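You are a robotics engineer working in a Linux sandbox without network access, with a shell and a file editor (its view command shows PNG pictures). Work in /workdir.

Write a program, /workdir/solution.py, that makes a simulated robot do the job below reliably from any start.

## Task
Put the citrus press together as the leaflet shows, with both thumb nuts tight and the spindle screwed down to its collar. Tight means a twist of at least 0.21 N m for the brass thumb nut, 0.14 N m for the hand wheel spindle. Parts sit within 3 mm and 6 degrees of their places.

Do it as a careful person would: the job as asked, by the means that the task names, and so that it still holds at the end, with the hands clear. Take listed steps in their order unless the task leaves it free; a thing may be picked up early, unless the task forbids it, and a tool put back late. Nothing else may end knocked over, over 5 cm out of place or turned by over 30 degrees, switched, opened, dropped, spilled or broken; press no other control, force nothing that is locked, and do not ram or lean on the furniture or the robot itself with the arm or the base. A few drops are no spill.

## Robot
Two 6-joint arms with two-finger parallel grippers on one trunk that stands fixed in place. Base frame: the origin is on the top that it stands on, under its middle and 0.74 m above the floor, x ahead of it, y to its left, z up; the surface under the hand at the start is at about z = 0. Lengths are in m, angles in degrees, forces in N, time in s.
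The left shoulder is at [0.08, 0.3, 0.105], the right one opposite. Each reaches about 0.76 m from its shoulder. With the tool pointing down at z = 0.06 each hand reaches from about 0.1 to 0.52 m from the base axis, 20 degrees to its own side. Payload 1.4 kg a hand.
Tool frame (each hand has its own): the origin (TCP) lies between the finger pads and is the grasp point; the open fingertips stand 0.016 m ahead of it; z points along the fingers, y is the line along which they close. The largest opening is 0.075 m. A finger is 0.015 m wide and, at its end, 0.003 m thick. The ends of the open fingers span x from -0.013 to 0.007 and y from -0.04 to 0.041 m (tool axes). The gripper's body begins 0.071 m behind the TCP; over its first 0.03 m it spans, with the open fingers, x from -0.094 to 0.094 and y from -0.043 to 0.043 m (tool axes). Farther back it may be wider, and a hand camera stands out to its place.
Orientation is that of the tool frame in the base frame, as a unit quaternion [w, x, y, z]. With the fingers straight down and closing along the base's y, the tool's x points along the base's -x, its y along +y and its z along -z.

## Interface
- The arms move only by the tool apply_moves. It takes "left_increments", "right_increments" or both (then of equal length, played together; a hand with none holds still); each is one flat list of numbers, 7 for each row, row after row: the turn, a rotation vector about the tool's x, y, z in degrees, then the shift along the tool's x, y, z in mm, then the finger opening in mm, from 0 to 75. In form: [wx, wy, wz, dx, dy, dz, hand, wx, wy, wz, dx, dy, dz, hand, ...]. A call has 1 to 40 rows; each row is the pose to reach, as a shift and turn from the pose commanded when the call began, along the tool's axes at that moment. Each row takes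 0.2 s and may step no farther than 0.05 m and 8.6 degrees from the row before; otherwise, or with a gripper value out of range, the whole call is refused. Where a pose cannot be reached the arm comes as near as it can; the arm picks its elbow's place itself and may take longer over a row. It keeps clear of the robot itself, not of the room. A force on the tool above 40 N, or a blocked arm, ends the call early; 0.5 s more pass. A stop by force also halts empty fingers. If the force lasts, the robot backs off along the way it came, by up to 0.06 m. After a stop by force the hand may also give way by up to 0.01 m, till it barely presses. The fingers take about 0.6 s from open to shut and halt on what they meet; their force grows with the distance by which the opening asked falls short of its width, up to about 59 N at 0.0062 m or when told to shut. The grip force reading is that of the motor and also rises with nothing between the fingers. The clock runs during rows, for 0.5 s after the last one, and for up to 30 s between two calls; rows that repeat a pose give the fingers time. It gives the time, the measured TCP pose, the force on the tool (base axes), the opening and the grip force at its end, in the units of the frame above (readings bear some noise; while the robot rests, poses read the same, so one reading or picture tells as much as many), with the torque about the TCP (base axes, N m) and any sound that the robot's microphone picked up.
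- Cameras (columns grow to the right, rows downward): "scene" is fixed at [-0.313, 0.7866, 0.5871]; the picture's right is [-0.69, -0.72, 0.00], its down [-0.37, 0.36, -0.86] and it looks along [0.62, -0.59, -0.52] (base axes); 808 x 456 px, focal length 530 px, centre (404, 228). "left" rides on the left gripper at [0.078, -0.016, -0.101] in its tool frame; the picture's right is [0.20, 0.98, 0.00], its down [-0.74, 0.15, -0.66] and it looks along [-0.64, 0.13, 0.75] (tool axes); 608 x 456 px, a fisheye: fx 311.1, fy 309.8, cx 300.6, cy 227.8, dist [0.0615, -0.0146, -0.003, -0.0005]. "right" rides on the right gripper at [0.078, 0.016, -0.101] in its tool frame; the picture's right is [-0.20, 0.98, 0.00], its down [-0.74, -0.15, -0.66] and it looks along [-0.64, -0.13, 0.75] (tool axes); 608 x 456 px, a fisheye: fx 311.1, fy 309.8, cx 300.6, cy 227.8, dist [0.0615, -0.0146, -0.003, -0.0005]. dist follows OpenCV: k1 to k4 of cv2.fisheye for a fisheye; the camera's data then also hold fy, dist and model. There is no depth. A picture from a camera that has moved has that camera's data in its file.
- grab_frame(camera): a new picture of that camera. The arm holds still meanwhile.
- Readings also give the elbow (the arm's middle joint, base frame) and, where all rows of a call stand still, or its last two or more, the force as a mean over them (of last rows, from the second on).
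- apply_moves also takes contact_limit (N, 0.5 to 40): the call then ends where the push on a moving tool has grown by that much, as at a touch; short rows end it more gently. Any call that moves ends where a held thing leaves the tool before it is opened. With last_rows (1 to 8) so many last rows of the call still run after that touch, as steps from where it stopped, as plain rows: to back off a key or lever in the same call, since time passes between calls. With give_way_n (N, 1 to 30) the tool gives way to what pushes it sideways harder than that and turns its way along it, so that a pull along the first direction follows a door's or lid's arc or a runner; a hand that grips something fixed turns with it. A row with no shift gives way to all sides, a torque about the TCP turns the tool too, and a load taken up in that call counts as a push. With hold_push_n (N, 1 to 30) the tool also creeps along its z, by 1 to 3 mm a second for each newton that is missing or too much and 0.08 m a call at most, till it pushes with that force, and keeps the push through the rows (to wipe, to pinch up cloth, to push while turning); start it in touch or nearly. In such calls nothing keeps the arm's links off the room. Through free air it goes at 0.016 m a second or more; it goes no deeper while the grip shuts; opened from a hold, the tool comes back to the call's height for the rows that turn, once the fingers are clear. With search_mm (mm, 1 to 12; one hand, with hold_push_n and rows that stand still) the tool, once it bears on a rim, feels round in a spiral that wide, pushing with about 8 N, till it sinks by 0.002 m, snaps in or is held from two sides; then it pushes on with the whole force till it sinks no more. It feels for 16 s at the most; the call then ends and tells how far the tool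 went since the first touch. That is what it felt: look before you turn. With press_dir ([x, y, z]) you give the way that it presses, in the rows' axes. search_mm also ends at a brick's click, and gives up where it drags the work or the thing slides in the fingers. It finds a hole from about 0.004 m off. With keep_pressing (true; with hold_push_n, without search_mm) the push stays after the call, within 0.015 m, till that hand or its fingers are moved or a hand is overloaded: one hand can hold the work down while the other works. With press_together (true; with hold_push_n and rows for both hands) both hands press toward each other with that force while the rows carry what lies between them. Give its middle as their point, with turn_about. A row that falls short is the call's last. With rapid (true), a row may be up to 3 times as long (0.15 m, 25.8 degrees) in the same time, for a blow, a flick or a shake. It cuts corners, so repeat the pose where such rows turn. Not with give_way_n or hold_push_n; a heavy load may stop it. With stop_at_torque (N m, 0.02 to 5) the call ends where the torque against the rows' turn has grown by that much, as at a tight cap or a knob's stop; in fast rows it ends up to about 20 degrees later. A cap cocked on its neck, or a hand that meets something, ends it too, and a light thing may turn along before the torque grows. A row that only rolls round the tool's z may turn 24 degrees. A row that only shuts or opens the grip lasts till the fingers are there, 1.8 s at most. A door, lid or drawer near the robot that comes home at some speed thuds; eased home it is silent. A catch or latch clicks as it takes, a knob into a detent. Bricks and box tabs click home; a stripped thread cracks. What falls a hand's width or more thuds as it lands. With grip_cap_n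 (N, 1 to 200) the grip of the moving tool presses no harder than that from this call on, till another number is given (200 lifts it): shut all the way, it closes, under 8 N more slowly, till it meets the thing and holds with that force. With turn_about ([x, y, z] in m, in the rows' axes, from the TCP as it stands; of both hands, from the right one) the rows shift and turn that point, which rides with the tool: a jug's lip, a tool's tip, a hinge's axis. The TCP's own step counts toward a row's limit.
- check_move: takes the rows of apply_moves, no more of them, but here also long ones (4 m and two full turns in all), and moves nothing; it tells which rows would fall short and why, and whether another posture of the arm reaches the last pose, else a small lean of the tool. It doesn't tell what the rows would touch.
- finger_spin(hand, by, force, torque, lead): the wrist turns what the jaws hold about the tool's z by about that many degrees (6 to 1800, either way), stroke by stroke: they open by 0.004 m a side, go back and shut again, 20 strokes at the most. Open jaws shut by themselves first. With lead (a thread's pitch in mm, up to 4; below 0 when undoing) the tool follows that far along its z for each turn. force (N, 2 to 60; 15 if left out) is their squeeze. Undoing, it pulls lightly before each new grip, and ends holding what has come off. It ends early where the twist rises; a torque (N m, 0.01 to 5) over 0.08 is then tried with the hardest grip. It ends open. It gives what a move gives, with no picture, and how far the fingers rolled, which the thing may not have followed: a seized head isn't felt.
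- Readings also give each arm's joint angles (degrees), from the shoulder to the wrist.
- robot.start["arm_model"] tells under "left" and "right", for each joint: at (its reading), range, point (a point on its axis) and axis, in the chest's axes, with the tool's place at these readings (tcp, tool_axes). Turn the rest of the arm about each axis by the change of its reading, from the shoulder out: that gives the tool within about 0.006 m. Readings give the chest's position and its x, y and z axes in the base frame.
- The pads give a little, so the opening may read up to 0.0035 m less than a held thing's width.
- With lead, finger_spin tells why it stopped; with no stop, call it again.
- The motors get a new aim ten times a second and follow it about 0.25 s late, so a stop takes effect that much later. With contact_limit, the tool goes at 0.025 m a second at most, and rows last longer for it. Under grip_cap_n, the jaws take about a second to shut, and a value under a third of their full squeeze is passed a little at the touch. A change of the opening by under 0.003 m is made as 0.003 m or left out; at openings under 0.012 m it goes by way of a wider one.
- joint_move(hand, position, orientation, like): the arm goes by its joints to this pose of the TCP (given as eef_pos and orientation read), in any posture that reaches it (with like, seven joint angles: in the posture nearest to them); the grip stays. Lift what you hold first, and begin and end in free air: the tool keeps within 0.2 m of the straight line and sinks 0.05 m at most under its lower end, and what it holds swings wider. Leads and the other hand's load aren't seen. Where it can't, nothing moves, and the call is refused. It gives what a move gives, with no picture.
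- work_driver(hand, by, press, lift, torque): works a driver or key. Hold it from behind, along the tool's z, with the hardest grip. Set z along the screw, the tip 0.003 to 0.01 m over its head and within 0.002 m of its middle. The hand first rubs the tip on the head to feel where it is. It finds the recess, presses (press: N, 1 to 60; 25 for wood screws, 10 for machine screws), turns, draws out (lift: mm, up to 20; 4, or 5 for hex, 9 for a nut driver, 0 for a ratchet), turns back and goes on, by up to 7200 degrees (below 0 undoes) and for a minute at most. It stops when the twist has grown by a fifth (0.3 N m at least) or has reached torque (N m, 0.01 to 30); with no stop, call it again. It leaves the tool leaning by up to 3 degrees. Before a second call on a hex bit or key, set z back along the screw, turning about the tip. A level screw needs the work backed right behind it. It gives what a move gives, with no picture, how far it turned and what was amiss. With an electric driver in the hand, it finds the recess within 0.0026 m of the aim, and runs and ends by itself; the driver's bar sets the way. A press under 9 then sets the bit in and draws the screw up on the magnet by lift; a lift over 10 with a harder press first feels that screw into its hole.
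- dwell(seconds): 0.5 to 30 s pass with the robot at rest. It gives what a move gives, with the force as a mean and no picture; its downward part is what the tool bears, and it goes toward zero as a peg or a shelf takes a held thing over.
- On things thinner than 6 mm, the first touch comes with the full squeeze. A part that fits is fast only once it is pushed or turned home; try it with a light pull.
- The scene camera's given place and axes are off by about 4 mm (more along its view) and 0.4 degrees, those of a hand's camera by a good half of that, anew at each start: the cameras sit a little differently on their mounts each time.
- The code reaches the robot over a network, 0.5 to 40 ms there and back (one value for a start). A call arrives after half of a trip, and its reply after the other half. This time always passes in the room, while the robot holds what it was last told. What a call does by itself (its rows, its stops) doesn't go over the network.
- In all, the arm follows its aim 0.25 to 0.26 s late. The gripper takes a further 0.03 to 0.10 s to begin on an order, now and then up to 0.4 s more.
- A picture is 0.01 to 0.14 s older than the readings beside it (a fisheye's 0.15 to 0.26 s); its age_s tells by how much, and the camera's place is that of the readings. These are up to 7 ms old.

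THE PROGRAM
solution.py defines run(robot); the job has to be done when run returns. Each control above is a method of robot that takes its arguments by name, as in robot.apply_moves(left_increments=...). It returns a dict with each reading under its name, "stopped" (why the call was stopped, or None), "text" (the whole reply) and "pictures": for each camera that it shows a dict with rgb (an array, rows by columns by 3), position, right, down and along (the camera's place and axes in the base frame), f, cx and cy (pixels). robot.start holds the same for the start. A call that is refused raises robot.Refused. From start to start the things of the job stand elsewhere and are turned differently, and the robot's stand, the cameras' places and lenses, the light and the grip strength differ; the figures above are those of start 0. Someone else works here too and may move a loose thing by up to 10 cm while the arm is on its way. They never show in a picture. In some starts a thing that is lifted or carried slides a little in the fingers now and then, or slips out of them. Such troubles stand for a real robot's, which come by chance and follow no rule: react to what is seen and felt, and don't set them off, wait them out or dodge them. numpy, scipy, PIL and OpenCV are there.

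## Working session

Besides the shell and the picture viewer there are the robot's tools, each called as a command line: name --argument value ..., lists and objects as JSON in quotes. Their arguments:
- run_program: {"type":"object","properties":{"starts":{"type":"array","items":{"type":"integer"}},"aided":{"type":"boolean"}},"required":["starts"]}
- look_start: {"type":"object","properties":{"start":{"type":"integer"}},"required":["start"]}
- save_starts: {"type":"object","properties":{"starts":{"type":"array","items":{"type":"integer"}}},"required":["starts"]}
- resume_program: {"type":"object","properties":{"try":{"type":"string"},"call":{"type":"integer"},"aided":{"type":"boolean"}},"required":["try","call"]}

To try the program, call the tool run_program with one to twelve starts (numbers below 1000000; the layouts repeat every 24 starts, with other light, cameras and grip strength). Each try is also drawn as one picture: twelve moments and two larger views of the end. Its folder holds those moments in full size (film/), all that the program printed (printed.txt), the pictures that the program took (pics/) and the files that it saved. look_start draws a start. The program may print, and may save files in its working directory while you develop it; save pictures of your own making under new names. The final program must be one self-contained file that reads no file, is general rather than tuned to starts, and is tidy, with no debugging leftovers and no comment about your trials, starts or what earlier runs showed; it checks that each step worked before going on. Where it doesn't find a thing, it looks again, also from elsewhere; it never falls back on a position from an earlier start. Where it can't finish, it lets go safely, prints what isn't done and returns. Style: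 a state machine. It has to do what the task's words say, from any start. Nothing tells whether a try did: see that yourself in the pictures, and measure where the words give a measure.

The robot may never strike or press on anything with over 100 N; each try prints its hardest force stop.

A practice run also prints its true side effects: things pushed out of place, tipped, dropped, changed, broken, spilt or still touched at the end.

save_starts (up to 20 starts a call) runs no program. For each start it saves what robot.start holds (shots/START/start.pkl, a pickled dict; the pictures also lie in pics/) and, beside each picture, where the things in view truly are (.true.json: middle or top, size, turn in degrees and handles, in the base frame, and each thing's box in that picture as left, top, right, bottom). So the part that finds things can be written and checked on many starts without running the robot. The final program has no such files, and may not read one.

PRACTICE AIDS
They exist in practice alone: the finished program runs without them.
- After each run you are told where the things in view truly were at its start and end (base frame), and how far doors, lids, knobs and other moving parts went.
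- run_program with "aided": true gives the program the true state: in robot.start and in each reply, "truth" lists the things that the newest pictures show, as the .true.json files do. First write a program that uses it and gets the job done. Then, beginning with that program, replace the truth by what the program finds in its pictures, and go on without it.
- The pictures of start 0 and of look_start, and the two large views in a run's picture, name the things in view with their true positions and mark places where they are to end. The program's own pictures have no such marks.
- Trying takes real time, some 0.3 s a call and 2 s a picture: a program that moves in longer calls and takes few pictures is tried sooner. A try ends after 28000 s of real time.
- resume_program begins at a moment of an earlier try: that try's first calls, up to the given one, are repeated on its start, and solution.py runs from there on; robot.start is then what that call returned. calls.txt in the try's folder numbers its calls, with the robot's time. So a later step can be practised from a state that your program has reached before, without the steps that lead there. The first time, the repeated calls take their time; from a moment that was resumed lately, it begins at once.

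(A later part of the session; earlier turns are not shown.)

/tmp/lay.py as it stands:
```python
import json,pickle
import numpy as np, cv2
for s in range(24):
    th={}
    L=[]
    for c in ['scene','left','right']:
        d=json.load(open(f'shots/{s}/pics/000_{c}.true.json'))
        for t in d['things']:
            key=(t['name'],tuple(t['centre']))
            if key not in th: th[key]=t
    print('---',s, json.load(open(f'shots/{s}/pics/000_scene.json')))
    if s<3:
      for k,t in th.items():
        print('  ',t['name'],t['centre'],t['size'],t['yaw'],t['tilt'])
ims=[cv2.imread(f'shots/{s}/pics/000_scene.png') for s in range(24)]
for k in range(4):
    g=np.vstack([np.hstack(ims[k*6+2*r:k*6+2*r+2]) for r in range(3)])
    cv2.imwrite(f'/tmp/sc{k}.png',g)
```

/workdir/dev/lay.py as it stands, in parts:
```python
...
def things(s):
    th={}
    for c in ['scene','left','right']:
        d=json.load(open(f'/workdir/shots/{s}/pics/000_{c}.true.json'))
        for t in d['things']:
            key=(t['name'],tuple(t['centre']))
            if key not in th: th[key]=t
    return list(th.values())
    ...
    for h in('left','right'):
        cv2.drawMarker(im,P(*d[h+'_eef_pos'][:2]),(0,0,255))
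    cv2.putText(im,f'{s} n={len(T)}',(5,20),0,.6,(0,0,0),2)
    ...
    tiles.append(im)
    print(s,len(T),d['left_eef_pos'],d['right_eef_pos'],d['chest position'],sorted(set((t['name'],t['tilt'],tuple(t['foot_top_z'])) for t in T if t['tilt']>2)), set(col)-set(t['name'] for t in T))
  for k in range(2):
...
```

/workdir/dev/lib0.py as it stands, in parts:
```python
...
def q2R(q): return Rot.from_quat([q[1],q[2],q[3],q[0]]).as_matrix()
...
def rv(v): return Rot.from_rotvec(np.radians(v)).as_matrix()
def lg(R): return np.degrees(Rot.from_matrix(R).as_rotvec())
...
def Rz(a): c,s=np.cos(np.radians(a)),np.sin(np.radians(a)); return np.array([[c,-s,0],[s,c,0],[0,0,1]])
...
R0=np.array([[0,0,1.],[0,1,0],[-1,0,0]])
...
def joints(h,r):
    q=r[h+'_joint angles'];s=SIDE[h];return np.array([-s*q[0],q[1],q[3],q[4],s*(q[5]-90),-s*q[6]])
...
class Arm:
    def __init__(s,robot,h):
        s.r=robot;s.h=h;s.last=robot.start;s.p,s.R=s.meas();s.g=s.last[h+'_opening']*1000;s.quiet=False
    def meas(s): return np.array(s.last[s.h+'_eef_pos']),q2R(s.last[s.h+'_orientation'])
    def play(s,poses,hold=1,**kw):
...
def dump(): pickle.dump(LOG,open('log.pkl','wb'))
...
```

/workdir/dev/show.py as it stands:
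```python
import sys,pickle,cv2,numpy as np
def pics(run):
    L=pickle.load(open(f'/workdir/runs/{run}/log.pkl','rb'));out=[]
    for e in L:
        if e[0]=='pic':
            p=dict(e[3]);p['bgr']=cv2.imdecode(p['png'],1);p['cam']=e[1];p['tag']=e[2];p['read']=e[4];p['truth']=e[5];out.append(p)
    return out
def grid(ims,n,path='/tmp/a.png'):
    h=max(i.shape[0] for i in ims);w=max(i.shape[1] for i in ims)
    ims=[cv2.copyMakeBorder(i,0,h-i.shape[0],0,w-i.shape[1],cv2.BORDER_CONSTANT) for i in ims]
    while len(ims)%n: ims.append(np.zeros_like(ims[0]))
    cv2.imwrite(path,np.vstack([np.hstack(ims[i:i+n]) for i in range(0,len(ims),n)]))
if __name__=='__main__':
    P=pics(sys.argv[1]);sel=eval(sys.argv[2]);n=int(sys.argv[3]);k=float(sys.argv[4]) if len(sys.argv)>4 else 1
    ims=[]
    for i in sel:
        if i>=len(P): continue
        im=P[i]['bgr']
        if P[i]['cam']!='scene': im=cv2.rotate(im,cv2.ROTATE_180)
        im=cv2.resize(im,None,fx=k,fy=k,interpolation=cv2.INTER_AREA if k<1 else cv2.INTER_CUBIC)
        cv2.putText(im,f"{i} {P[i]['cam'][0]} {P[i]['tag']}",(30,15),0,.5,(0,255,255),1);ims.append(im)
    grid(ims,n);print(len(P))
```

run_program --starts '[0,24,3]' --aided true

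```text
start 0: the program crashed; ended at 73 s after 59 calls; force stops 0; side effects: none; picture: runs/005_start0/film.png
truly, at the start (base frame, m): press base middle [0.307, 0.029, 0.121], turned -95.0 degrees; steel juice cup middle [0.166, 0.151, 0.025], turned 4.0 degrees; yellow pulp sieve middle [0.282, 0.266, 0.013], turned -61.0 degrees; funnel cradle middle [0.167, 0.446, 0.006], turned -10.0 degrees; press funnel middle [0.138, -0.082, 0.022], turned -130.0 degrees; orange reamer cone middle [0.458, 0.072, 0.021], turned -145.0 degrees; press dome middle [0.346, -0.336, 0.029], turned 41.0 degrees; green yoke middle [0.417, 0.273, 0.007], turned -109.0 degrees; long black sleeve middle [0.419, -0.08, 0.055], turned -89.0 degrees; long black sleeve middle [0.42, -0.132, 0.055], turned -89.0 degrees; hand wheel spindle middle [0.22, -0.296, 0.016], turned -31.0 degrees; brass thumb nut middle [0.125, 0.09, 0.008], turned 0.0 degrees; brass thumb nut middle [0.589, 0.008, 0.008], turned 73.0 degrees; beech peg board middle [0.42, -0.142, 0.025], turned -89.0 degrees; leaflet middle [0.585, 0.399, 0.133], turned -93.0 degrees
truly, at the end (base frame, m): press base middle [0.307, 0.029, 0.121], turned -95.0 degrees; steel juice cup middle [0.166, 0.151, 0.025], turned 4.0 degrees; yellow pulp sieve middle [0.282, 0.266, 0.013], turned -61.0 degrees; funnel cradle middle [0.167, 0.446, 0.006], turned -10.0 degrees; press funnel middle [0.138, -0.082, 0.022], turned -130.0 degrees; orange reamer cone middle [0.458, 0.072, 0.021], turned -145.0 degrees; press dome middle [0.346, -0.336, 0.029], turned 41.0 degrees; green yoke middle [0.417, 0.273, 0.007], turned -109.0 degrees; long black sleeve middle [0.419, -0.08, 0.055], turned -89.0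 degrees; long black sleeve middle [0.42, -0.132, 0.055], turned -89.0 degrees; hand wheel spindle middle [0.22, -0.296, 0.016], turned -31.0 degrees; brass thumb nut middle [0.125, 0.09, 0.008], turned 0.0 degrees; brass thumb nut middle [0.589, 0.008, 0.008], turned 73.0 degrees; beech peg board middle [0.42, -0.142, 0.025], turned -89.0 degrees; leaflet middle [0.585, 0.399, 0.133], turned -93.0 degrees
Traceback (most recent call last):
  File "solution.py", line 133, in run
    p,R=look('right',[.44,.2,.47],75,75,.27);A['right'].jgo([(p,R)]);A['right'].snap('grip')
                                             ~~~~~~~~~~~~~~^^^^^^^^^
  File "solution.py", line 88, in jgo
    assert margin(s.h,b)>0,(t,b)
           ^^^^^^^^^^^^^^^
AssertionError: ((array([0.3907, 0.058 , 0.4958]), array([[-0.067 , -0.9659,  0.25  ],
       [-0.25  ,  0.2588,  0.933 ],
       [-0.9659,  0.    , -0.2588]])), None)

start 24: the program crashed; ended at 72 s after 59 calls; force stops 0; side effects: none; picture: runs/005_start24/film.png
truly, at the start (base frame, m): press base middle [0.307, 0.029, 0.121], turned -95.0 degrees; steel juice cup middle [0.166, 0.151, 0.025], turned 4.0 degrees; yellow pulp sieve middle [0.282, 0.266, 0.013], turned -61.0 degrees; funnel cradle middle [0.167, 0.446, 0.006], turned -10.0 degrees; press funnel middle [0.138, -0.082, 0.022], turned -130.0 degrees; orange reamer cone middle [0.458, 0.072, 0.021], turned -145.0 degrees; press dome middle [0.346, -0.336, 0.029], turned 41.0 degrees; green yoke middle [0.417, 0.273, 0.007], turned -109.0 degrees; long black sleeve middle [0.419, -0.08, 0.055], turned -89.0 degrees; long black sleeve middle [0.42, -0.132, 0.055], turned -89.0 degrees; hand wheel spindle middle [0.22, -0.296, 0.016],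 turned -31.0 degrees; brass thumb nut middle [0.125, 0.09, 0.008], turned 0.0 degrees; brass thumb nut middle [0.589, 0.008, 0.008], turned 73.0 degrees; beech peg board middle [0.42, -0.142, 0.025], turned -89.0 degrees; leaflet middle [0.585, 0.399, 0.133], turned -93.0 degrees
truly, at the end (base frame, m): press base middle [0.307, 0.029, 0.121], turned -95.0 degrees; steel juice cup middle [0.166, 0.151, 0.025], turned 4.0 degrees; yellow pulp sieve middle [0.282, 0.266, 0.013], turned -61.0 degrees; funnel cradle middle [0.167, 0.446, 0.006], turned -10.0 degrees; press funnel middle [0.138, -0.082, 0.022], turned -130.0 degrees; orange reamer cone middle [0.458, 0.072, 0.021], turned -145.0 degrees; press dome middle [0.346, -0.336, 0.029], turned 41.0 degrees; green yoke middle [0.417, 0.273, 0.007], turned -109.0 degrees; long black sleeve middle [0.419, -0.08, 0.055], turned -89.0 degrees; long black sleeve middle [0.42, -0.132, 0.055], turned -89.0 degrees; hand wheel spindle middle [0.22, -0.296, 0.016], turned -31.0 degrees; brass thumb nut middle [0.125, 0.09, 0.008], turned 0.0 degrees; brass thumb nut middle [0.589, 0.008, 0.008], turned 73.0 degrees; beech peg board middle [0.42, -0.142, 0.025], turned -89.0 degrees; leaflet middle [0.585, 0.399, 0.133], turned -93.0 degrees
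Traceback (most recent call last):
  File "solution.py", line 133, in run
    p,R=look('right',[.44,.2,.47],75,75,.27);A['right'].jgo([(p,R)]);A['right'].snap('grip')
                                             ~~~~~~~~~~~~~~^^^^^^^^^
  File "solution.py", line 88, in jgo
    assert margin(s.h,b)>0,(t,b)
           ^^^^^^^^^^^^^^^
AssertionError: ((array([0.3907, 0.058 , 0.4958]), array([[-0.067 , -0.9659,  0.25  ],
       [-0.25  ,  0.2588,  0.933 ],
       [-0.9659,  0.    , -0.2588]])), None)

start 3: the program crashed; ended at 0 s after 1 calls; force stops 0; side effects: none; picture: runs/005_start3/film.png
truly, at the start (base frame, m): press base middle [0.324, -0.065, 0.121], turned 95.0 degrees; steel juice cup middle [0.17, -0.054, 0.025], turned 85.0 degrees; yellow pulp sieve middle [0.168, 0.095, 0.013], turned -14.0 degrees; funnel cradle middle [0.291, 0.157, 0.006], turned -99.0 degrees; press funnel middle [0.165, -0.193, 0.022], turned 168.0 degrees; orange reamer cone middle [0.375, -0.276, 0.021], turned -68.0 degrees; press dome middle [0.214, -0.526, 0.029], turned 4.0 degrees; green yoke middle [0.439, 0.122, 0.007], turned 88.0 degrees; long black sleeve middle [0.482, -0.326, 0.055], turned -98.0 degrees; long black sleeve middle [0.474, -0.378, 0.055], turned -98.0 degrees; hand wheel spindle middle [0.534, -0.496, 0.016], turned -6.0 degrees; brass thumb nut middle [0.339, -0.471, 0.008], turned -29.0 degrees; brass thumb nut middle [0.518, -0.157, 0.008], turned 140.0 degrees; beech peg board middle [0.473, -0.388, 0.025], turned -98.0 degrees; leaflet middle [0.589, 0.17, 0.133], turned -90.0 degrees; gold top knob middle [0.42, 0.545, 0.022], turned 90.0 degrees
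truly, at the end (base frame, m): press base middle [0.324, -0.065, 0.121], turned 95.0 degrees; steel juice cup middle [0.17, -0.054, 0.025], turned 85.0 degrees; yellow pulp sieve middle [0.168, 0.095, 0.013], turned -14.0 degrees; funnel cradle middle [0.291, 0.157, 0.006], turned -99.0 degrees; press funnel middle [0.165, -0.193, 0.022], turned 168.0 degrees; orange reamer cone middle [0.375, -0.276, 0.021], turned -68.0 degrees; press dome middle [0.214, -0.526, 0.029], turned 4.0 degrees; green yoke middle [0.439, 0.122, 0.007], turned 88.0 degrees; long black sleeve middle [0.482, -0.326, 0.055], turned -98.0 degrees; long black sleeve middle [0.474, -0.378, 0.055], turned -98.0 degrees; hand wheel spindle middle [0.534, -0.496, 0.016], turned -6.0 degrees; brass thumb nut middle [0.339, -0.471, 0.008], turned -29.0 degrees; brass thumb nut middle [0.518, -0.157, 0.008], turned 140.0 degrees; beech peg board middle [0.473, -0.388, 0.025], turned -98.0 degrees; leaflet middle [0.589, 0.17, 0.133], turned -90.0 degrees; gold top knob middle [0.42, 0.545, 0.022], turned 90.0 degrees
Traceback (most recent call last):
  File "solution.py", line 106, in run
    for h in SIDE: A[h].jgo([[0,-20,95,45,0,0],home[h]])
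                   ~~~~~~~~^^^^^^^^^^^^^^^^^^^^^^^^^^^^^
  File "solution.py", line 90, in jgo
    return s.play(poses,hold,**kw)
           ~~~~~~^^^^^^^^^^^^^^^^^
  File "solution.py", line 64, in play
    s.last=s.r.apply_moves(**{s.h+'_increments':[float(x) for x in rows]},**kw)
           ~~~~~~~~~~~~~~~^^^^^^^^^^^^^^^^^^^^^^^^^^^^^^^^^^^^^^^^^^^^^^^^^^^^^
Refused: 75.1 is not a number from 0 to 75
```

```bash
cd /workdir; ls -la --time-style=full-iso runs/ runs/*/log.pkl
```

```text
-rw-r--r-- 1 agent agent 11628845 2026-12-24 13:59:04.610211995 +0000 runs/004_start0/log.pkl
-rw-r--r-- 1 agent agent 11312694 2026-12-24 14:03:30.994223230 +0000 runs/005_start0/log.pkl
-rw-r--r-- 1 agent agent 11689764 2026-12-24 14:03:33.942223355 +0000 runs/005_start24/log.pkl
-rw-r--r-- 1 agent agent        5 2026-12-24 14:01:13.471835369 +0000 runs/005_start3/log.pkl

runs/:
total 28
drwxr-xr-x 7 agent agent 4096 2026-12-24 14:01:12.458217387 +0000 .
drwxr-xr-x 7 agent agent 4096 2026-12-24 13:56:09.990204629 +0000 ..
drwxr-xr-x 4 agent agent 4096 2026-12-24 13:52:45.054195986 +0000 003_start0
drwxr-xr-x 4 agent agent 4096 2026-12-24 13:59:26.706212927 +0000 004_start0
drwxr-xr-x 4 agent agent 4096 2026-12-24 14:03:41.782223685 +0000 005_start0
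drwxr-xr-x 4 agent agent 4096 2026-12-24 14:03:45.090223825 +0000 005_start24
drwxr-xr-x 4 agent agent 4096 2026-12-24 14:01:21.670217776 +0000 005_start3
```

```bash
cd /workdir; sed -i "s/s.g=s.last\[h+'_opening'\]\*1000/s.g=75/" dev/lib0.py; python3 dev/show.py 005_start0 'range(30)' 6 0.5; cat runs/005_start0/printed.txt | head -5
```

```text
27
Traceback (most recent call last):
```

View /tmp/a.png

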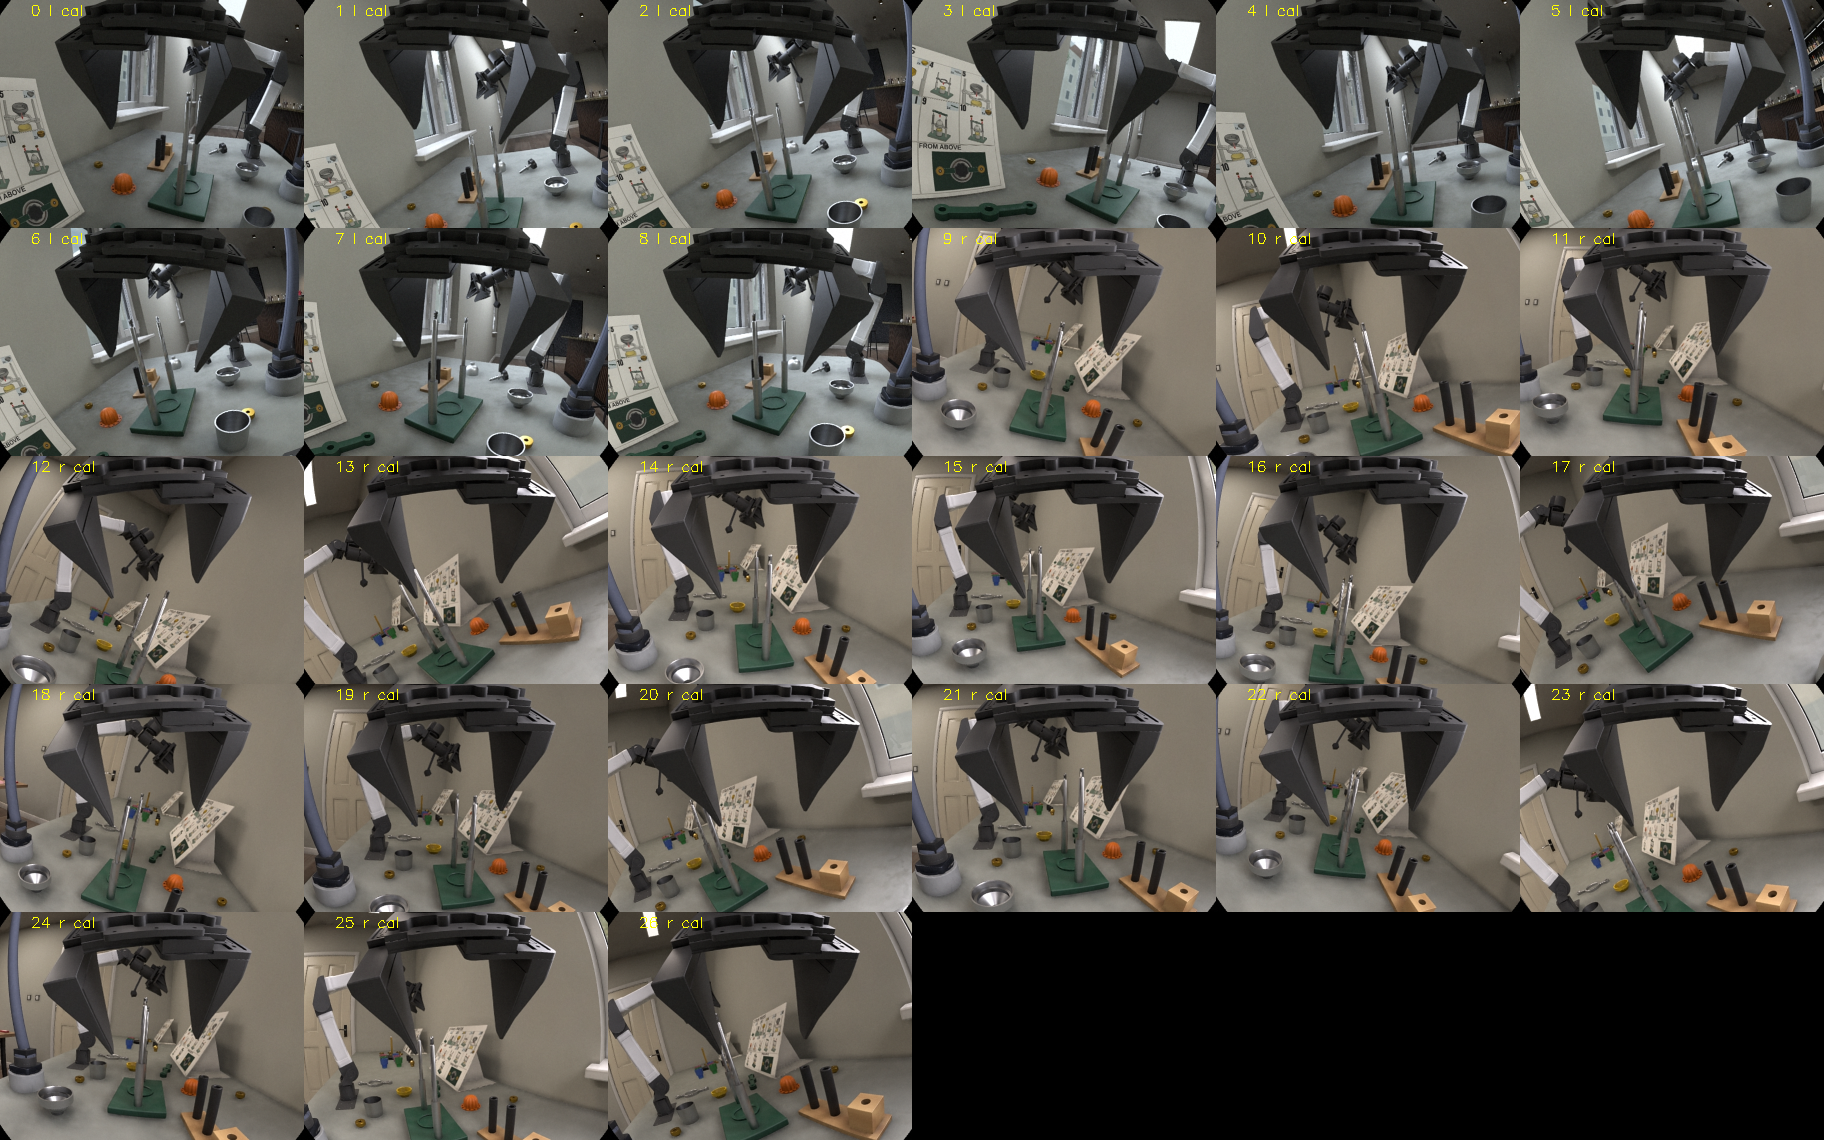

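```bash
cd /workdir; cat > dev/vis0.py <<'E'
from lib0 import *
MM=1e-3
class View:
    def __init__(s,pic):
        s.pic=pic;s.bgr=pic['bgr']
        s.R=np.array([pic['right'],pic['down'],pic['along']]).T;u,_,v=np.linalg.svd(s.R);s.R=u@v;s.t=np.array(pic['position'],float)
        s.R0,s.t0=s.R.copy(),s.t.copy()
        s.f=np.array([pic['f'],pic.get('fy',pic['f'])]);s.c=np.array([pic['cx'],pic['cy']]);s.k=pic.get('dist')
        s.h=pic.get('cam');s.read=pic.get('read')
        s.img=cv2.GaussianBlur(np.sqrt(s.bgr.astype(np.float32)/255)*255,(0,0),.7)
        s.mask=None
    def pix(s,X):
        if s.k is None: return X[...,:2]/np.maximum(X[...,2:],1e-6)*s.f+s.c
        r=np.hypot(X[...,0],X[...,1])+1e-12;th=np.arctan2(r,X[...,2]);t2=np.minimum(th*th,1.8);k=s.k
        return X[...,:2]*(th*(1+t2*(k[0]+t2*(k[1]+t2*(k[2]+t2*k[3]))))/r)[...,None]*s.f+s.c
    def proj(s,P,R=None,t=None):
        return s.pix((P-(s.t if t is None else t))@(s.R if R is None else R))
    def rays(s,uv):
        m=(np.asarray(uv,float)-s.c)/s.f;d=np.linalg.norm(m,axis=-1)+1e-12;th=d.copy();k=s.k
        for _ in range(8):
            t2=th*th;th=d/(1+t2*(k[0]+t2*(k[1]+t2*(k[2]+t2*k[3]))))
        return np.concatenate([m*(np.sin(th)/d)[...,None],np.cos(th)[...,None]],-1)
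    def onplane(s,uv,z):
        d=s.rays(uv)@s.R.T;return s.t+d*((z-s.t[2])/d[...,2:])
class Lathe:
    def __init__(s,prof,at=(0,0),smooth=()):
        s.p=np.array(prof,float)*MM;s.at=np.array([at[0],at[1],0])*MM;s.smooth=smooth
        s.z0=s.p[:,1].min()
        g=np.zeros((int((s.p[:,1].max()-s.z0)/.00025)+3,int(s.p[:,0].max()/.00025)+3),np.uint8)
        cv2.fillPoly(g,[np.round((s.p-[0,s.z0])/.00025*16+[0,16]).astype(np.int32)],1,shift=4);s.g=cv2.erode(g,np.ones((3,3)),borderType=cv2.BORDER_REPLICATE)>0
    def inside(s,P):
        Q=P-s.at;i=((Q[...,2]-s.z0)/.00025+1.5).astype(int);j=(np.hypot(Q[...,0],Q[...,1])/.00025+.5).astype(int)
        return s.g[np.clip(i,0,len(s.g)-1),np.minimum(j,s.g.shape[1]-1)]
    def edges(s,eye,step):
        P,T=[],[];e=eye-s.at
        for k,(r,z) in enumerate(s.p):
            if r<=0 or k in s.smooth: continue
            n=max(12,int(round(2*np.pi*r/step/4))*4);a=(np.arange(n)+.5)*2*np.pi/n;c,sn=np.cos(a),np.sin(a)
            P.append(np.c_[r*c,r*sn,np.full(n,z)]);T.append(np.c_[-sn,c,0*a])
        rho=np.hypot(e[0],e[1]);phi=np.arctan2(e[1],e[0])
        for (r0,z0),(r1,z1) in zip(s.p[:-1],s.p[1:]):
            if z1-z0<.0015 or r0+r1<=0: continue
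            c=(r0+(r1-r0)*(e[2]-z0)/(z1-z0))/rho
            if abs(c)>=1: continue
            n=max(1,int(round(np.hypot(r1-r0,z1-z0)/step)));u=(np.arange(n)+.5)/n
            for a in(phi+np.arccos(c),phi-np.arccos(c)):
                A=np.array([r0*np.cos(a),r0*np.sin(a),z0]);B=np.array([r1*np.cos(a),r1*np.sin(a),z1])
                P.append(A+u[:,None]*(B-A));T.append(np.tile((B-A)/np.linalg.norm(B-A),(n,1)))
        return np.vstack(P)+s.at,np.vstack(T)
class Box:
    def __init__(s,lo,hi): s.lo=np.array(lo)*MM;s.hi=np.array(hi)*MM
    def inside(s,P): return ((P>s.lo+.0003)&(P<s.hi-.0003)).all(-1)
    def edges(s,eye,step):
        P,T=[],[]
        for a in range(3):
            b,c=(a+1)%3,(a+2)%3;n=max(1,int(round((s.hi[a]-s.lo[a])/step)))
            for u in(s.lo[b],s.hi[b]):
                for v in(s.lo[c],s.hi[c]):
                    p=np.zeros((n,3));p[:,a]=s.lo[a]+(np.arange(n)+.5)/n*(s.hi[a]-s.lo[a]);p[:,b]=u;p[:,c]=v
                    P.append(p);T.append(np.tile(np.eye(3)[a],(n,1)))
        return np.vstack(P),np.vstack(T)
class Shape:
    def __init__(s,*solids): s.solids=solids
    def inside(s,P):
        o=False
        for q in s.solids: o=o|q.inside(P)
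        return o
    def edges(s,eye,step=.003,hide=True):
        E=[q.edges(eye,step) for q in s.solids];P=np.vstack([e[0] for e in E]);T=np.vstack([e[1] for e in E])
        if not hide: return P,T
        d=eye-P;d/=np.linalg.norm(d,axis=1)[:,None]
        ok=~s.inside(P[:,None]+d[:,None]*STEPS[None,:,None]).any(1)
        return P[ok],T[ok]
STEPS=np.r_[0,np.arange(.0008,.012,.0008),np.arange(.012,.08,.0015),np.arange(.08,.2,.005)]
def tube(ro,ri,z0,z1,at=(0,0)): return Lathe([(ri,z0),(ro,z0),(ro,z1),(ri,z1)],at)
D0=dict(ph=14,rri=31,rro=34,rh=18,px=72,r1=8,z1=110,r2=6,z2=222,r3=4,z3=241,cw=2,cri=31,ch=6.5,cb=7,cbh=10,yb=8,yh=5,yc=6,bh=10,bx0=35,bx1=75,by=20,si=6.5,ni=4)
def shapes(D):
    g=type('G',(),D)
    post=lambda x:Lathe([(0,g.ph),(g.r1,g.ph),(g.r1,g.z1),(g.r2,g.z1),(g.r2,g.z2),(g.r3,g.z2),(g.r3,g.z3),(0,g.z3)],(x,0))
    return {
 'press base':Shape(Box((-95,-60,0),(95,60,g.ph)),tube(g.rro,g.rri,g.ph,g.rh),post(g.px),post(-g.px)),
 'steel juice cup':Shape(Lathe([(0,0),(29,0),(29,50),(29-g.cw,50),(29-g.cw,2),(0,2)])),
 'yellow pulp sieve':Shape(Lathe([(0,0),(18,0),(25,14),(29.5,14),(29.5,26),(26.5,26),(16,2),(0,2)])),
 'funnel cradle':Shape(tube(40,g.cri,0,12),tube(13,g.ch,0,12,(g.px,0)),tube(13,g.ch,0,12,(-g.px,0)),Box((38,-g.cb,2),(61,g.cb,g.cbh)),Box((-61,-g.cb,2),(-38,g.cb,g.cbh))),
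 'press funnel':Shape(Lathe([(12,0),(15,0),(15,4),(30,22),(30,30),(36,30),(36,44),(33,44),(33,32),(27,32),(27,24),(12,4)])),
 'orange reamer cone':Shape(Lathe([(0,0),(31.5,0),(31.5,3),(24,3),(22,20),(15,34),(5,41),(0,41)],smooth=(4,5,6))),
 'press dome':Shape(Lathe([(0,0),(30.5,0),(30.5,22),(27,34),(20,42),(9,47),(9,58),(0,58)],smooth=(2,3,4))),
 'green yoke':Shape(tube(17,g.yc,0,14),tube(13,g.yh,0,14,(g.px,0)),tube(13,g.yh,0,14,(-g.px,0)),Box((14,-g.yb,0),(62,g.yb,14)),Box((-62,-g.yb,0),(-14,g.yb,14))),
 'long black sleeve':Shape(tube(9.5,g.si,0,90)),
 'brass thumb nut':Shape(tube(14,g.ni,0,16)),
 'beech peg board':Shape(Box((-85,-28,0),(85,28,g.bh)),Box((g.bx0,-g.by,g.bh),(g.bx1,g.by,50))),
 }
def tpose(t): return np.array([t['centre'][0],t['centre'][1],t['foot_top_z'][0]]),Rz(t['yaw'])
def overlay(v,items,k=2,R=None,t=None):
    im=cv2.resize(v.bgr,None,fx=k,fy=k,interpolation=cv2.INTER_CUBIC)
    for sh,(p,Ro) in items:
        P,T=sh.edges((v.t-p)@Ro,.002)
        for u in v.proj(P@Ro.T+p):
            u=(u+.5)*k-.5
            if 0<=u[0]<im.shape[1] and 0<=u[1]<im.shape[0]: im[int(u[1]+.5)%im.shape[0],int(u[0]+.5)%im.shape[1]]=(0,0,255) 
    return im
E
cat > /tmp/o.py <<'E'
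import sys;sys.path.insert(0,'/workdir/dev')
from vis0 import *;from show import *;from lay import things
S=shapes(D0);T=[t for t in things(0) if t['name'] in S]
ims=[]
for run,i in(('005_start0',7),('005_start0',10),('005_start24',7),('005_start24',10)):
    v=View(pics(run)[i]);im=overlay(v,[(S[t['name']],tpose(t)) for t in T],1.5)
    ims.append(cv2.rotate(im,cv2.ROTATE_180)[180:])
grid(ims,2)
E
python3 /tmp/o.py
```

```text
(no output)
```

View /tmp/a.png

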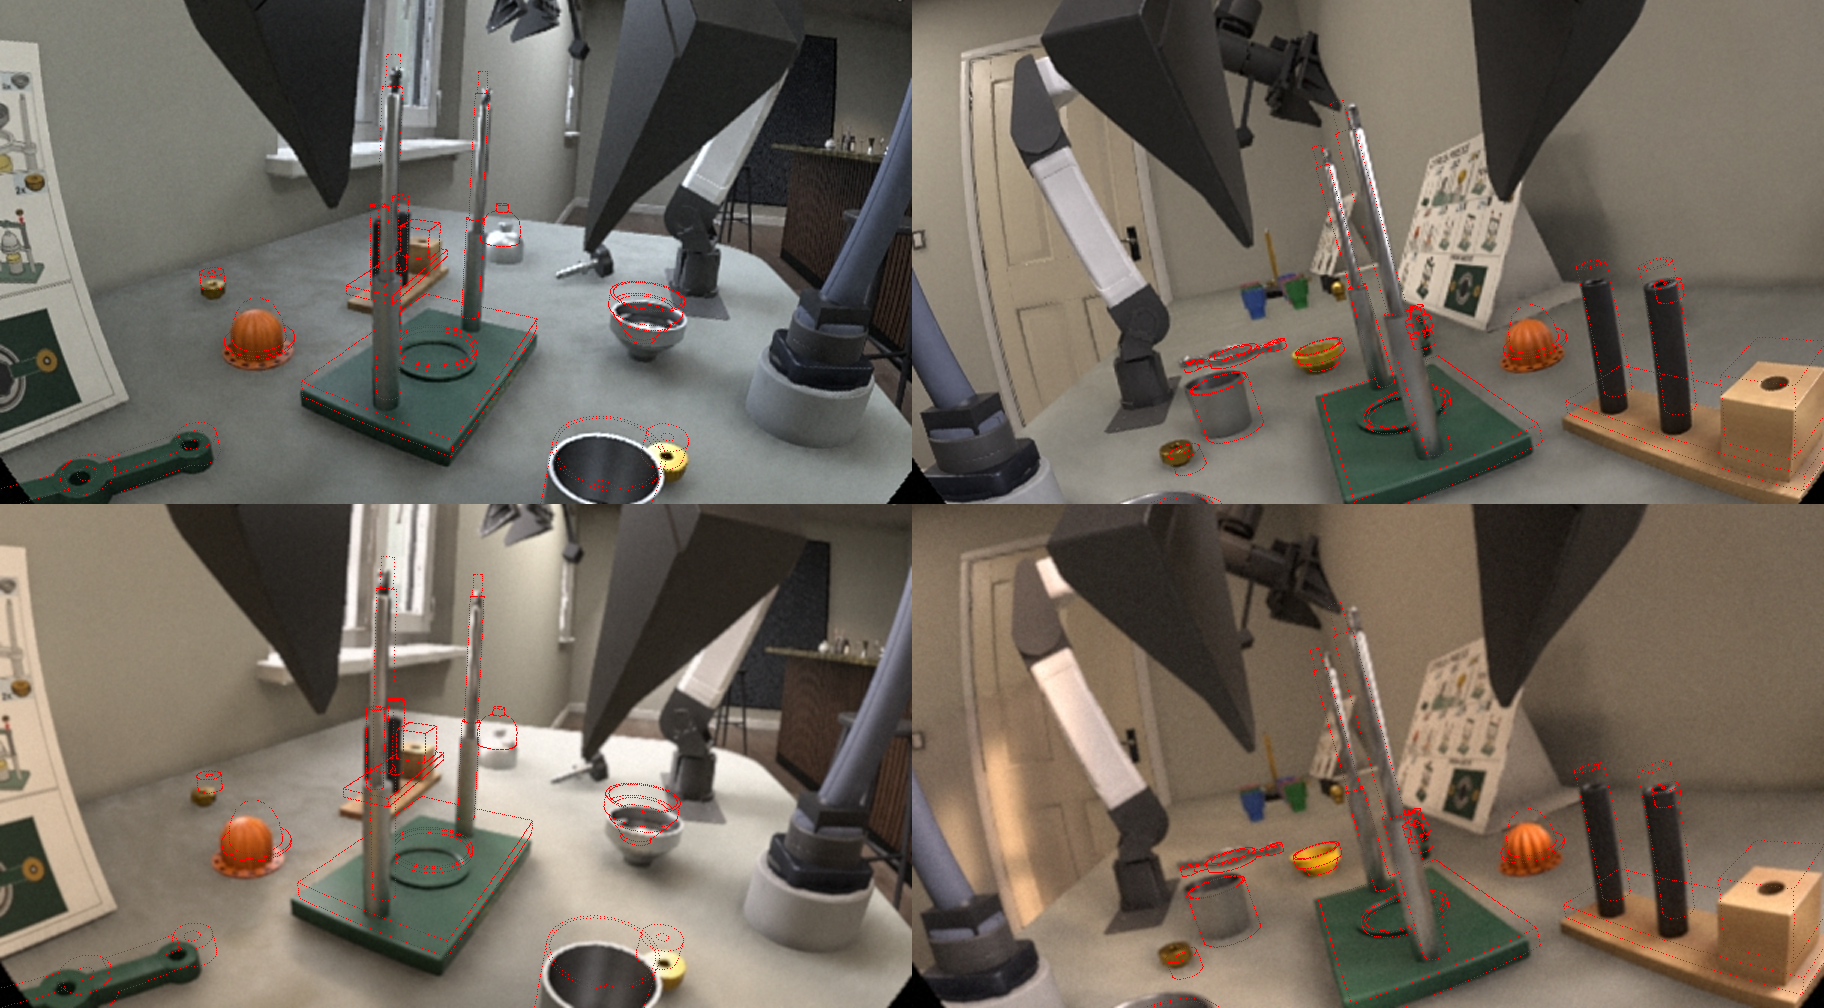

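```bash
cd /workdir; cat > dev/fit0.py <<'E'
from vis0 import *
from show import *
from lay import things
import os
def openmask(h):
    f=f'/workdir/dev/mask_{h}.png'
    if not os.path.exists(f):
        ims=[p['bgr'].max(2) for r in('004_start0','005_start0') for p in pics(r)[:27] if p['cam']==h]
        m=(np.percentile(ims,50,axis=0)<(70 if h=='left' else 88)).astype(np.uint8)
        m=cv2.dilate(cv2.morphologyEx(m,cv2.MORPH_CLOSE,np.ones((7,7))),np.ones((9,9)));m[400:]=1
        cv2.imwrite(f,m*255)
    return cv2.imread(f,0)>0
def prep(v):
    v.gx=cv2.Sobel(v.img,-1,1,0)/8;v.gy=cv2.Sobel(v.img,-1,0,1)/8
    v.mask=openmask(v.h)
def samp(im,uv): 
    u=uv.astype(np.float32);return cv2.remap(im,u[...,0],u[...,1],cv2.INTER_LINEAR)
def valid(v,uv):
    i=np.round(uv).astype(int);ok=(i[:,0]>3)&(i[:,0]<604)&(i[:,1]>3)&(i[:,1]<452)
    ok[ok]=~v.mask[i[ok,1],i[ok,0]];return ok
def collect(v,items,px=4,occl=True):
    Ps,Ts,I=[],[],[]
    for k,(sh,(p,Ro)) in enumerate(items):
        dist=np.linalg.norm(v.t-p)
        if ((p-v.t)@v.R[:,2])<.3*dist: continue
        P,T=sh.edges((v.t-p)@Ro,max(.0015,px*dist/311));Ps.append(P@Ro.T+p);Ts.append(T@Ro.T);I.append(np.full(len(P),k))
    P,T,I=np.vstack(Ps),np.vstack(Ts),np.concatenate(I)
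    uv=v.proj(P);ok=valid(v,uv);P,T,I,uv=P[ok],T[ok],I[ok],uv[ok]
    d=v.proj(P+T*1e-4)-uv;L=np.linalg.norm(d,axis=1);n=np.c_[-d[:,1],d[:,0]]/(L[:,None]+1e-12)
    ok=L*np.linalg.norm(P-v.t,axis=1)/311/1e-4>.25
    return P[ok],n[ok],uv[ok],I[ok]
def strength(v,uv,n):
    g=samp(v.gx,uv)*n[:,None,:1]+samp(v.gy,uv)*n[:,None,1:]
    return np.linalg.norm(g,axis=-1)
def match(v,uv,n,rng,sig):
    o=np.arange(-rng,rng+.01,.5);s=strength(v,uv[:,None]+o[None,:,None]*n[:,None],n)
    pk=np.zeros_like(s,bool);pk[:,1:-1]=(s[:,1:-1]>s[:,:-2])&(s[:,1:-1]>=s[:,2:])
    w=pk*s*s/(s*s+6**2);j=(w*np.exp(-.5*(o/sig)**2)).argmax(1).clip(1,len(o)-2);i=np.arange(len(j))
    a,b,c=s[i,j-1],s[i,j],s[i,j+1]
    return o[j]+.25*(a-c)/np.minimum(a-2*b+c,-1e-6)*pk[i,j],w[i,j]
def coarse(v,items,rng=24):
    best=None;R0=v.R.copy()
    for roll in(-3,-1.5,0,1.5,3):
        v.R=R0@Rz(roll);P,n,uv,I=collect(v,items,8)
        o=np.arange(-rng,rng+1,2)/311*57.3
        g=np.array([(a,b,0) for a in o for b in o]);Rs=Rot.from_rotvec(np.radians(g)).as_matrix()
        X=(P-v.t)@v.R;U=v.pix(np.einsum('nj,kji->nki',X,Rs))
        s=strength(v,U,n);sc=(s/(s+6)).mean(0);k=sc.argmax()
        if best is None or sc[k]>best[0]: best=(sc[k],v.R@Rs[k])
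    v.R=best[1];return best[0]
def fitcam(v,items,sched=(5,4,3,3,2,2,1.5,1.5,1,1,1)):
    for sig in sched:
        P,n,uv,I=collect(v,items);d,w=match(v,uv,n,2.5*sig,sig);w=w/(1+(d/sig)**2)**2
        J=[]
        for k in range(6):
            e=np.zeros(6);e[k]=1
            J.append(((v.proj(P,v.R@rv(e[:3]*.01),v.t+e[3:]*1e-5)-uv)*n).sum(1)*100)
        J=np.array(J).T;H=J.T@(J*w[:,None]);pri=np.diag([0,0,0,1,1,1])/10**2*sig**2*4
        x=np.linalg.solve(H+pri+1e-6*np.eye(6),J.T@(w*d)-pri@np.r_[0,0,0,(v.t-v.t0)*1000])
        v.R=v.R@rv(x[:3]);v.t=v.t+x[3:]*1e-3
    return w.mean(),np.sqrt(np.diag(np.linalg.inv(H+pri)))
if __name__=='__main__':
    S=shapes(D0);T=[t for t in things(0) if t['name'] in S];items=[(S[t['name']],tpose(t)) for t in T]
    out={}
    for run in('005_start0','005_start24'):
        for i,p in enumerate(pics(run)):
            v=View(p);prep(v);c=coarse(v,items);q,sd=fitcam(v,items)
            Rt=q2R(v.read[v.h+'_orientation']);pt=np.array(v.read[v.h+'_eef_pos']);dR=v.R@v.R0.T
            tcp=v.t+dR@(pt-v.t0)
            print(run,i,v.h,'%.2f %.2f'%(c,q),np.round(joints(v.h,v.read)),'rot(tool)',np.round(Rt.T@lg(dR),2),'dcam',np.round((v.t-v.t0)*1000,1),'dtcp',np.round((tcp-pt)*1000,1))
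            out[run,i]=(v.R,v.t)
    pickle.dump(out,open('/workdir/dev/cams.pkl','wb'))
E
cd dev; time python3 fit0.py | sed 's/005_start//; s/  */ /g'
```

```text
0 0 left 0.59 0.40 [ 5. -8. 96. 82. -39. 84.] rot(tool) [-0.23 -2.66 -1.38] dcam [-0.4 3.9 -3.9] dtcp [1.4 3.5 1.8]
0 1 left 0.58 0.40 [ 8. -26. 98. 84. -44. 83.] rot(tool) [-0.35 -2.48 -1.26] dcam [-2.5 1.5 -3.5] dtcp [-2.1 1.5 2.2]
0 2 left 0.62 0.40 [ 8. -36. 111. 83. -40. 86.] rot(tool) [-0.56 -2.67 -1.5 ] dcam [-3.4 1.7 -5.8] dtcp [-2.4 1.3 0.5]
0 3 left 0.54 0.40 [ 20. -13. 112. 78. -49. 83.] rot(tool) [-0.68 -2.67 -0.76] dcam [-2. -1.6 -0.3] dtcp [ 0.1 -0.5 5.4]
0 4 left 0.59 0.40 [ 13. -22. 114. 74. -50. 94.] rot(tool) [-1.2 -2.35 -1.22] dcam [-3.1 1.7 -2.2] dtcp [-1.2 2.4 3.8]
0 5 left 0.58 0.41 [ 13. -22. 119. 74. -56. 110.] rot(tool) [-2.05 -1.97 -1.01] dcam [-3. 0.8 -1.9] dtcp [-0.5 1.6 4.2]
0 6 left 0.60 0.40 [ 2. -39. 118. 77. -36. 85.] rot(tool) [-0.54 -2.6 -1.69] dcam [-3.8 2.8 -7.4] dtcp [-2.6 2. -1.3]
0 7 left 0.60 0.41 [ 1. -31. 114. 84. -40. 78.] rot(tool) [-0.37 -2.3 -1.03] dcam [-2.6 0.1 -2.1] dtcp [-0.9 -0.2 2.9]
0 8 left 0.63 0.42 [ 4. -35. 114. 82. -35. 76.] rot(tool) [ 0.01 -2.36 -0.88] dcam [-2. -0.8 -2.7] dtcp [-1.5 -1.6 2.3]
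0 9 right 0.58 0.42 [ 10. -21. 106. 72. 36. -82.] rot(tool) [ 2.78 -0.27 -1.45] dcam [-4.2 1.1 3. ] dtcp [-1.9 1.2 5.3]
0 10 right 0.57 0.40 [ 0. -19. 117. 73. 56. -71.] rot(tool) [ 1.8 -0.61 -2.81] dcam [-2.8 1.5 -1.3] dtcp [-3.3 1.5 1. ]
0 11 right 0.58 0.38 [ 1. -11. 108. 67. 43. -84.] rot(tool) [ 2.53 -0.09 -1.69] dcam [-3.5 -0.1 1.6] dtcp [-1.7 -0.3 3.1]
0 12 right 0.51 0.42 [ 6. -58. 135. 51. 47. -61.] rot(tool) [ 2.53 -1.22 -2.19] dcam [-5.8 1.1 5.3] dtcp [-6.5 0.4 9.2]
0 13 right 0.53 0.41 [ -4. -22. 120. 65. 53. -44.] rot(tool) [ 1.17 -1.57 -2.74] dcam [-2.4 -0.1 -3.2] dtcp [-2.4 0.1 1.4]
0 14 right 0.56 0.42 [ 18. -23. 102. 78. 32. -62.] rot(tool) [ 2.61 -1.42 -1.17] dcam [-4.8 2.6 0.5] dtcp [-2.3 2.9 4.7]
0 15 right 0.61 0.43 [-10. -26. 111. 82. 41. -79.] rot(tool) [ 2.54 -0.5 -2.08] dcam [-4.6 -0.8 0.6] dtcp [-3.3 -1.1 2.9]
0 16 right 0.60 0.41 [-16. -27. 113. 80. 56. -92.] rot(tool) [ 1.79 0.14 -2.61] dcam [-4.2 -2.5 1.9] dtcp [-4.7 -2.4 2.3]
0 17 right 0.56 0.43 [ 6. -12. 108. 72. 38. -42.] rot(tool) [ 1.99 -2.3 -1.71] dcam [-5.7 1.8 -3. ] dtcp [-2.7 1.5 2.2]
0 18 right 0.60 0.39 [ 8. -5. 85. 83. 42. -92.] rot(tool) [ 2.7 0.31 -1.76] dcam [-4.9 -0.1 2.9] dtcp [-2.7 -0.1 3.9]
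0 19 right 0.58 0.41 [ 12. -34. 109. 78. 37. -62.] rot(tool) [ 2.53 -1.33 -1.57] dcam [-4.4 1.9 1.4] dtcp [-2.8 1.8 5.5]
0 20 right 0.56 0.44 [ -3. -16. 105. 74. 43. -50.] rot(tool) [ 1.94 -1.88 -2.24] dcam [-5.2 0.3 -2.9] dtcp [-3.8 0.2 2. ]
0 21 right 0.53 0.41 [ 17. -31. 117. 69. 35. -59.] rot(tool) [ 2.5 -1.47 -1.45] dcam [-5. 3. 0.9] dtcp [-3. 3.1 5.3]
0 22 right 0.60 0.43 [ 5. -25. 107. 75. 32. -78.] rot(tool) [ 2.52 -0.59 -1.41] dcam [-3.2 1.8 1.6] dtcp [-1.4 1.9 4.4]
0 23 right 0.55 0.44 [ 1. -2. 90. 78. 49. -48.] rot(tool) [ 1.5 -1.51 -2.28] dcam [-3.2 1.7 -2.8] dtcp [-2.4 1.6 1.3]
0 24 right 0.61 0.40 [ -3. -10. 107. 79. 48. -98.] rot(tool) [ 2.23 0.38 -2.35] dcam [-3.8 -0.3 1.1] dtcp [-3. -0.3 1.3]
0 25 right 0.59 0.43 [ 2. -25. 103. 76. 42. -59.] rot(tool) [ 2.32 -1.53 -1.92] dcam [-4.2 -0.2 -0.3] dtcp [-3.2 -0.5 4.1]
0 26 right 0.57 0.44 [ 0. -9. 106. 72. 51. -61.] rot(tool) [ 1.78 -1.13 -2.47] dcam [-3.2 1.1 -2.2] dtcp [-2.8 1.1 1.2]
24 0 left 0.58 0.38 [ 5. -9. 97. 82. -39. 83.] rot(tool) [-0.35 -2.97 -0.91] dcam [ 1.6 -1.9 -6. ] dtcp [ 3. -2.7 0.5]
24 1 left 0.55 0.36 [ 8. -26. 99. 83. -44. 83.] rot(tool) [-0.5 -2.43 -0.74] dcam [-1.6 -3.2 0. ] dtcp [-1.5 -3.4 5.7]
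24 2 left 0.59 0.35 [ 8. -36. 111. 82. -40. 85.] rot(tool) [-0.78 -2.63 -1.21] dcam [-2.3 -4.2 -5.8] dtcp [-1.3 -4.6 0.6]
24 3 left 0.56 0.28 [ 21. -13. 112. 78. -49. 84.] rot(tool) [-0.76 -2.74 -0.25] dcam [ 0.5 -2.1 1.9] dtcp [ 2.2 -1.3 8.1]
24 4 left 0.59 0.36 [ 13. -23. 115. 74. -50. 94.] rot(tool) [-1.33 -2.49 -0.85] dcam [-1.1 -4.3 -2.4] dtcp [ 0.4 -3.6 4. ]
24 5 left 0.58 0.36 [ 13. -22. 119. 74. -56. 110.] rot(tool) [-2.12 -2.04 -0.67] dcam [-2. -5.6 -1.9] dtcp [ 0.1 -4.9 4.4]
24 6 left 0.57 0.36 [ 2. -40. 118. 77. -36. 85.] rot(tool) [-0.67 -2.47 -1.16] dcam [-2.9 -3.4 -5.7] dtcp [-2.1 -4.2 0.2]
24 7 left 0.58 0.33 [ 1. -31. 115. 83. -40. 78.] rot(tool) [-0.35 -2.53 -0.69] dcam [-2.5 -4.6 -2.2] dtcp [-1.3 -5.1 3.4]
24 8 left 0.55 0.35 [ 4. -35. 115. 82. -35. 76.] rot(tool) [ 0.04 -2.49 -0.59] dcam [ 0.4 -7.6 -3. ] dtcp [ 0.6 -8.7 2.3]
24 9 right 0.60 0.35 [ 10. -21. 106. 72. 36. -82.] rot(tool) [ 2.58 -0.24 -1.7 ] dcam [-3.7 -0.9 3.3] dtcp [-2.1 -0.8 5.3]
24 10 right 0.57 0.36 [ 0. -19. 117. 73. 56. -71.] rot(tool) [ 1.65 -0.44 -3.05] dcam [-2.7 -0.3 -0.1] dtcp [-3.7 -0. 2. ]
24 11 right 0.58 0.34 [ 1. -11. 109. 67. 43. -83.] rot(tool) [ 2.43 -0.07 -2. ] dcam [-4.2 -1.7 1.9] dtcp [-2.9 -1.8 3.2]
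24 12 right 0.49 0.38 [ 6. -58. 135. 51. 47. -62.] rot(tool) [ 2.36 -1.15 -2.73] dcam [-6.8 -0.1 7. ] dtcp [-8.3 -0.3 10.3]
24 13 right 0.56 0.39 [ -4. -22. 120. 66. 53. -44.] rot(tool) [ 1.24 -1.31 -2.93] dcam [-3.9 -1.2 -1.2] dtcp [-4.2 -0.8 3. ]
24 14 right 0.54 0.36 [ 18. -23. 102. 78. 31. -61.] rot(tool) [ 2.52 -1.28 -1.36] dcam [-5.6 1.2 2.1] dtcp [-3.4 1.5 6. ]
24 15 right 0.58 0.38 [-10. -26. 111. 82. 41. -80.] rot(tool) [ 2.44 -0.26 -2.3 ] dcam [-5.4 -2.2 1.7] dtcp [-4.5 -2.4 3.4]
24 16 right 0.56 0.34 [-16. -27. 113. 81. 56. -93.] rot(tool) [ 1.76 0.25 -2.91] dcam [-4.9 -3.9 2.2] dtcp [-5.8 -3.6 2.3]
24 17 right 0.57 0.38 [ 7. -12. 108. 71. 38. -42.] rot(tool) [ 1.75 -1.94 -1.9 ] dcam [-4.7 0.3 -1.4] dtcp [-2.5 0.4 3.2]
24 18 right 0.57 0.33 [ 7. -5. 86. 83. 42. -93.] rot(tool) [ 2.25 0.27 -1.88] dcam [-2.8 -2.7 2.4] dtcp [-1.5 -2.6 3.1]
24 19 right 0.58 0.35 [ 12. -34. 110. 78. 38. -63.] rot(tool) [ 2.4 -1.22 -1.91] dcam [-5.5 -0. 2.2] dtcp [-4.4 0. 6. ]
24 20 right 0.57 0.38 [ -2. -16. 106. 74. 43. -49.] rot(tool) [ 1.8 -1.76 -2.57] dcam [-5.5 -1.2 -2.2] dtcp [-4.7 -0.9 2.5]
24 21 right 0.53 0.38 [ 17. -31. 117. 69. 35. -58.] rot(tool) [ 2.46 -1.41 -1.62] dcam [-5.6 1.8 2. ] dtcp [-3.9 1.9 6.2]
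24 22 right 0.59 0.35 [ 5. -25. 107. 75. 32. -78.] rot(tool) [ 2.54 -0.44 -1.76] dcam [-4.6 0.5 3.1] dtcp [-3.2 0.6 5.4]
24 23 right 0.57 0.39 [ 1. -3. 90. 77. 49. -48.] rot(tool) [ 1.5 -1.39 -2.58] dcam [-4. -0.2 -1.7] dtcp [-3.7 0. 2.3]
24 24 right 0.59 0.36 [ -2. -11. 107. 79. 48. -98.] rot(tool) [ 1.94 0.44 -2.61] dcam [-2.5 -2. 1.7] dtcp [-2.7 -2. 1.7]
24 25 right 0.55 0.37 [ 2. -25. 102. 76. 42. -59.] rot(tool) [ 2.21 -1.39 -2.25] dcam [-4.8 -2.1 0.3] dtcp [-4.3 -2.2 4.3]
24 26 right 0.59 0.39 [ 0. -8. 106. 72. 51. -62.] rot(tool) [ 1.64 -0.87 -2.68] dcam [-3.2 -0.5 -1.2] dtcp [-3.3 -0.3 1.7]
real	0m35.677s
user	0m35.538s
sys	0m1.247s
```

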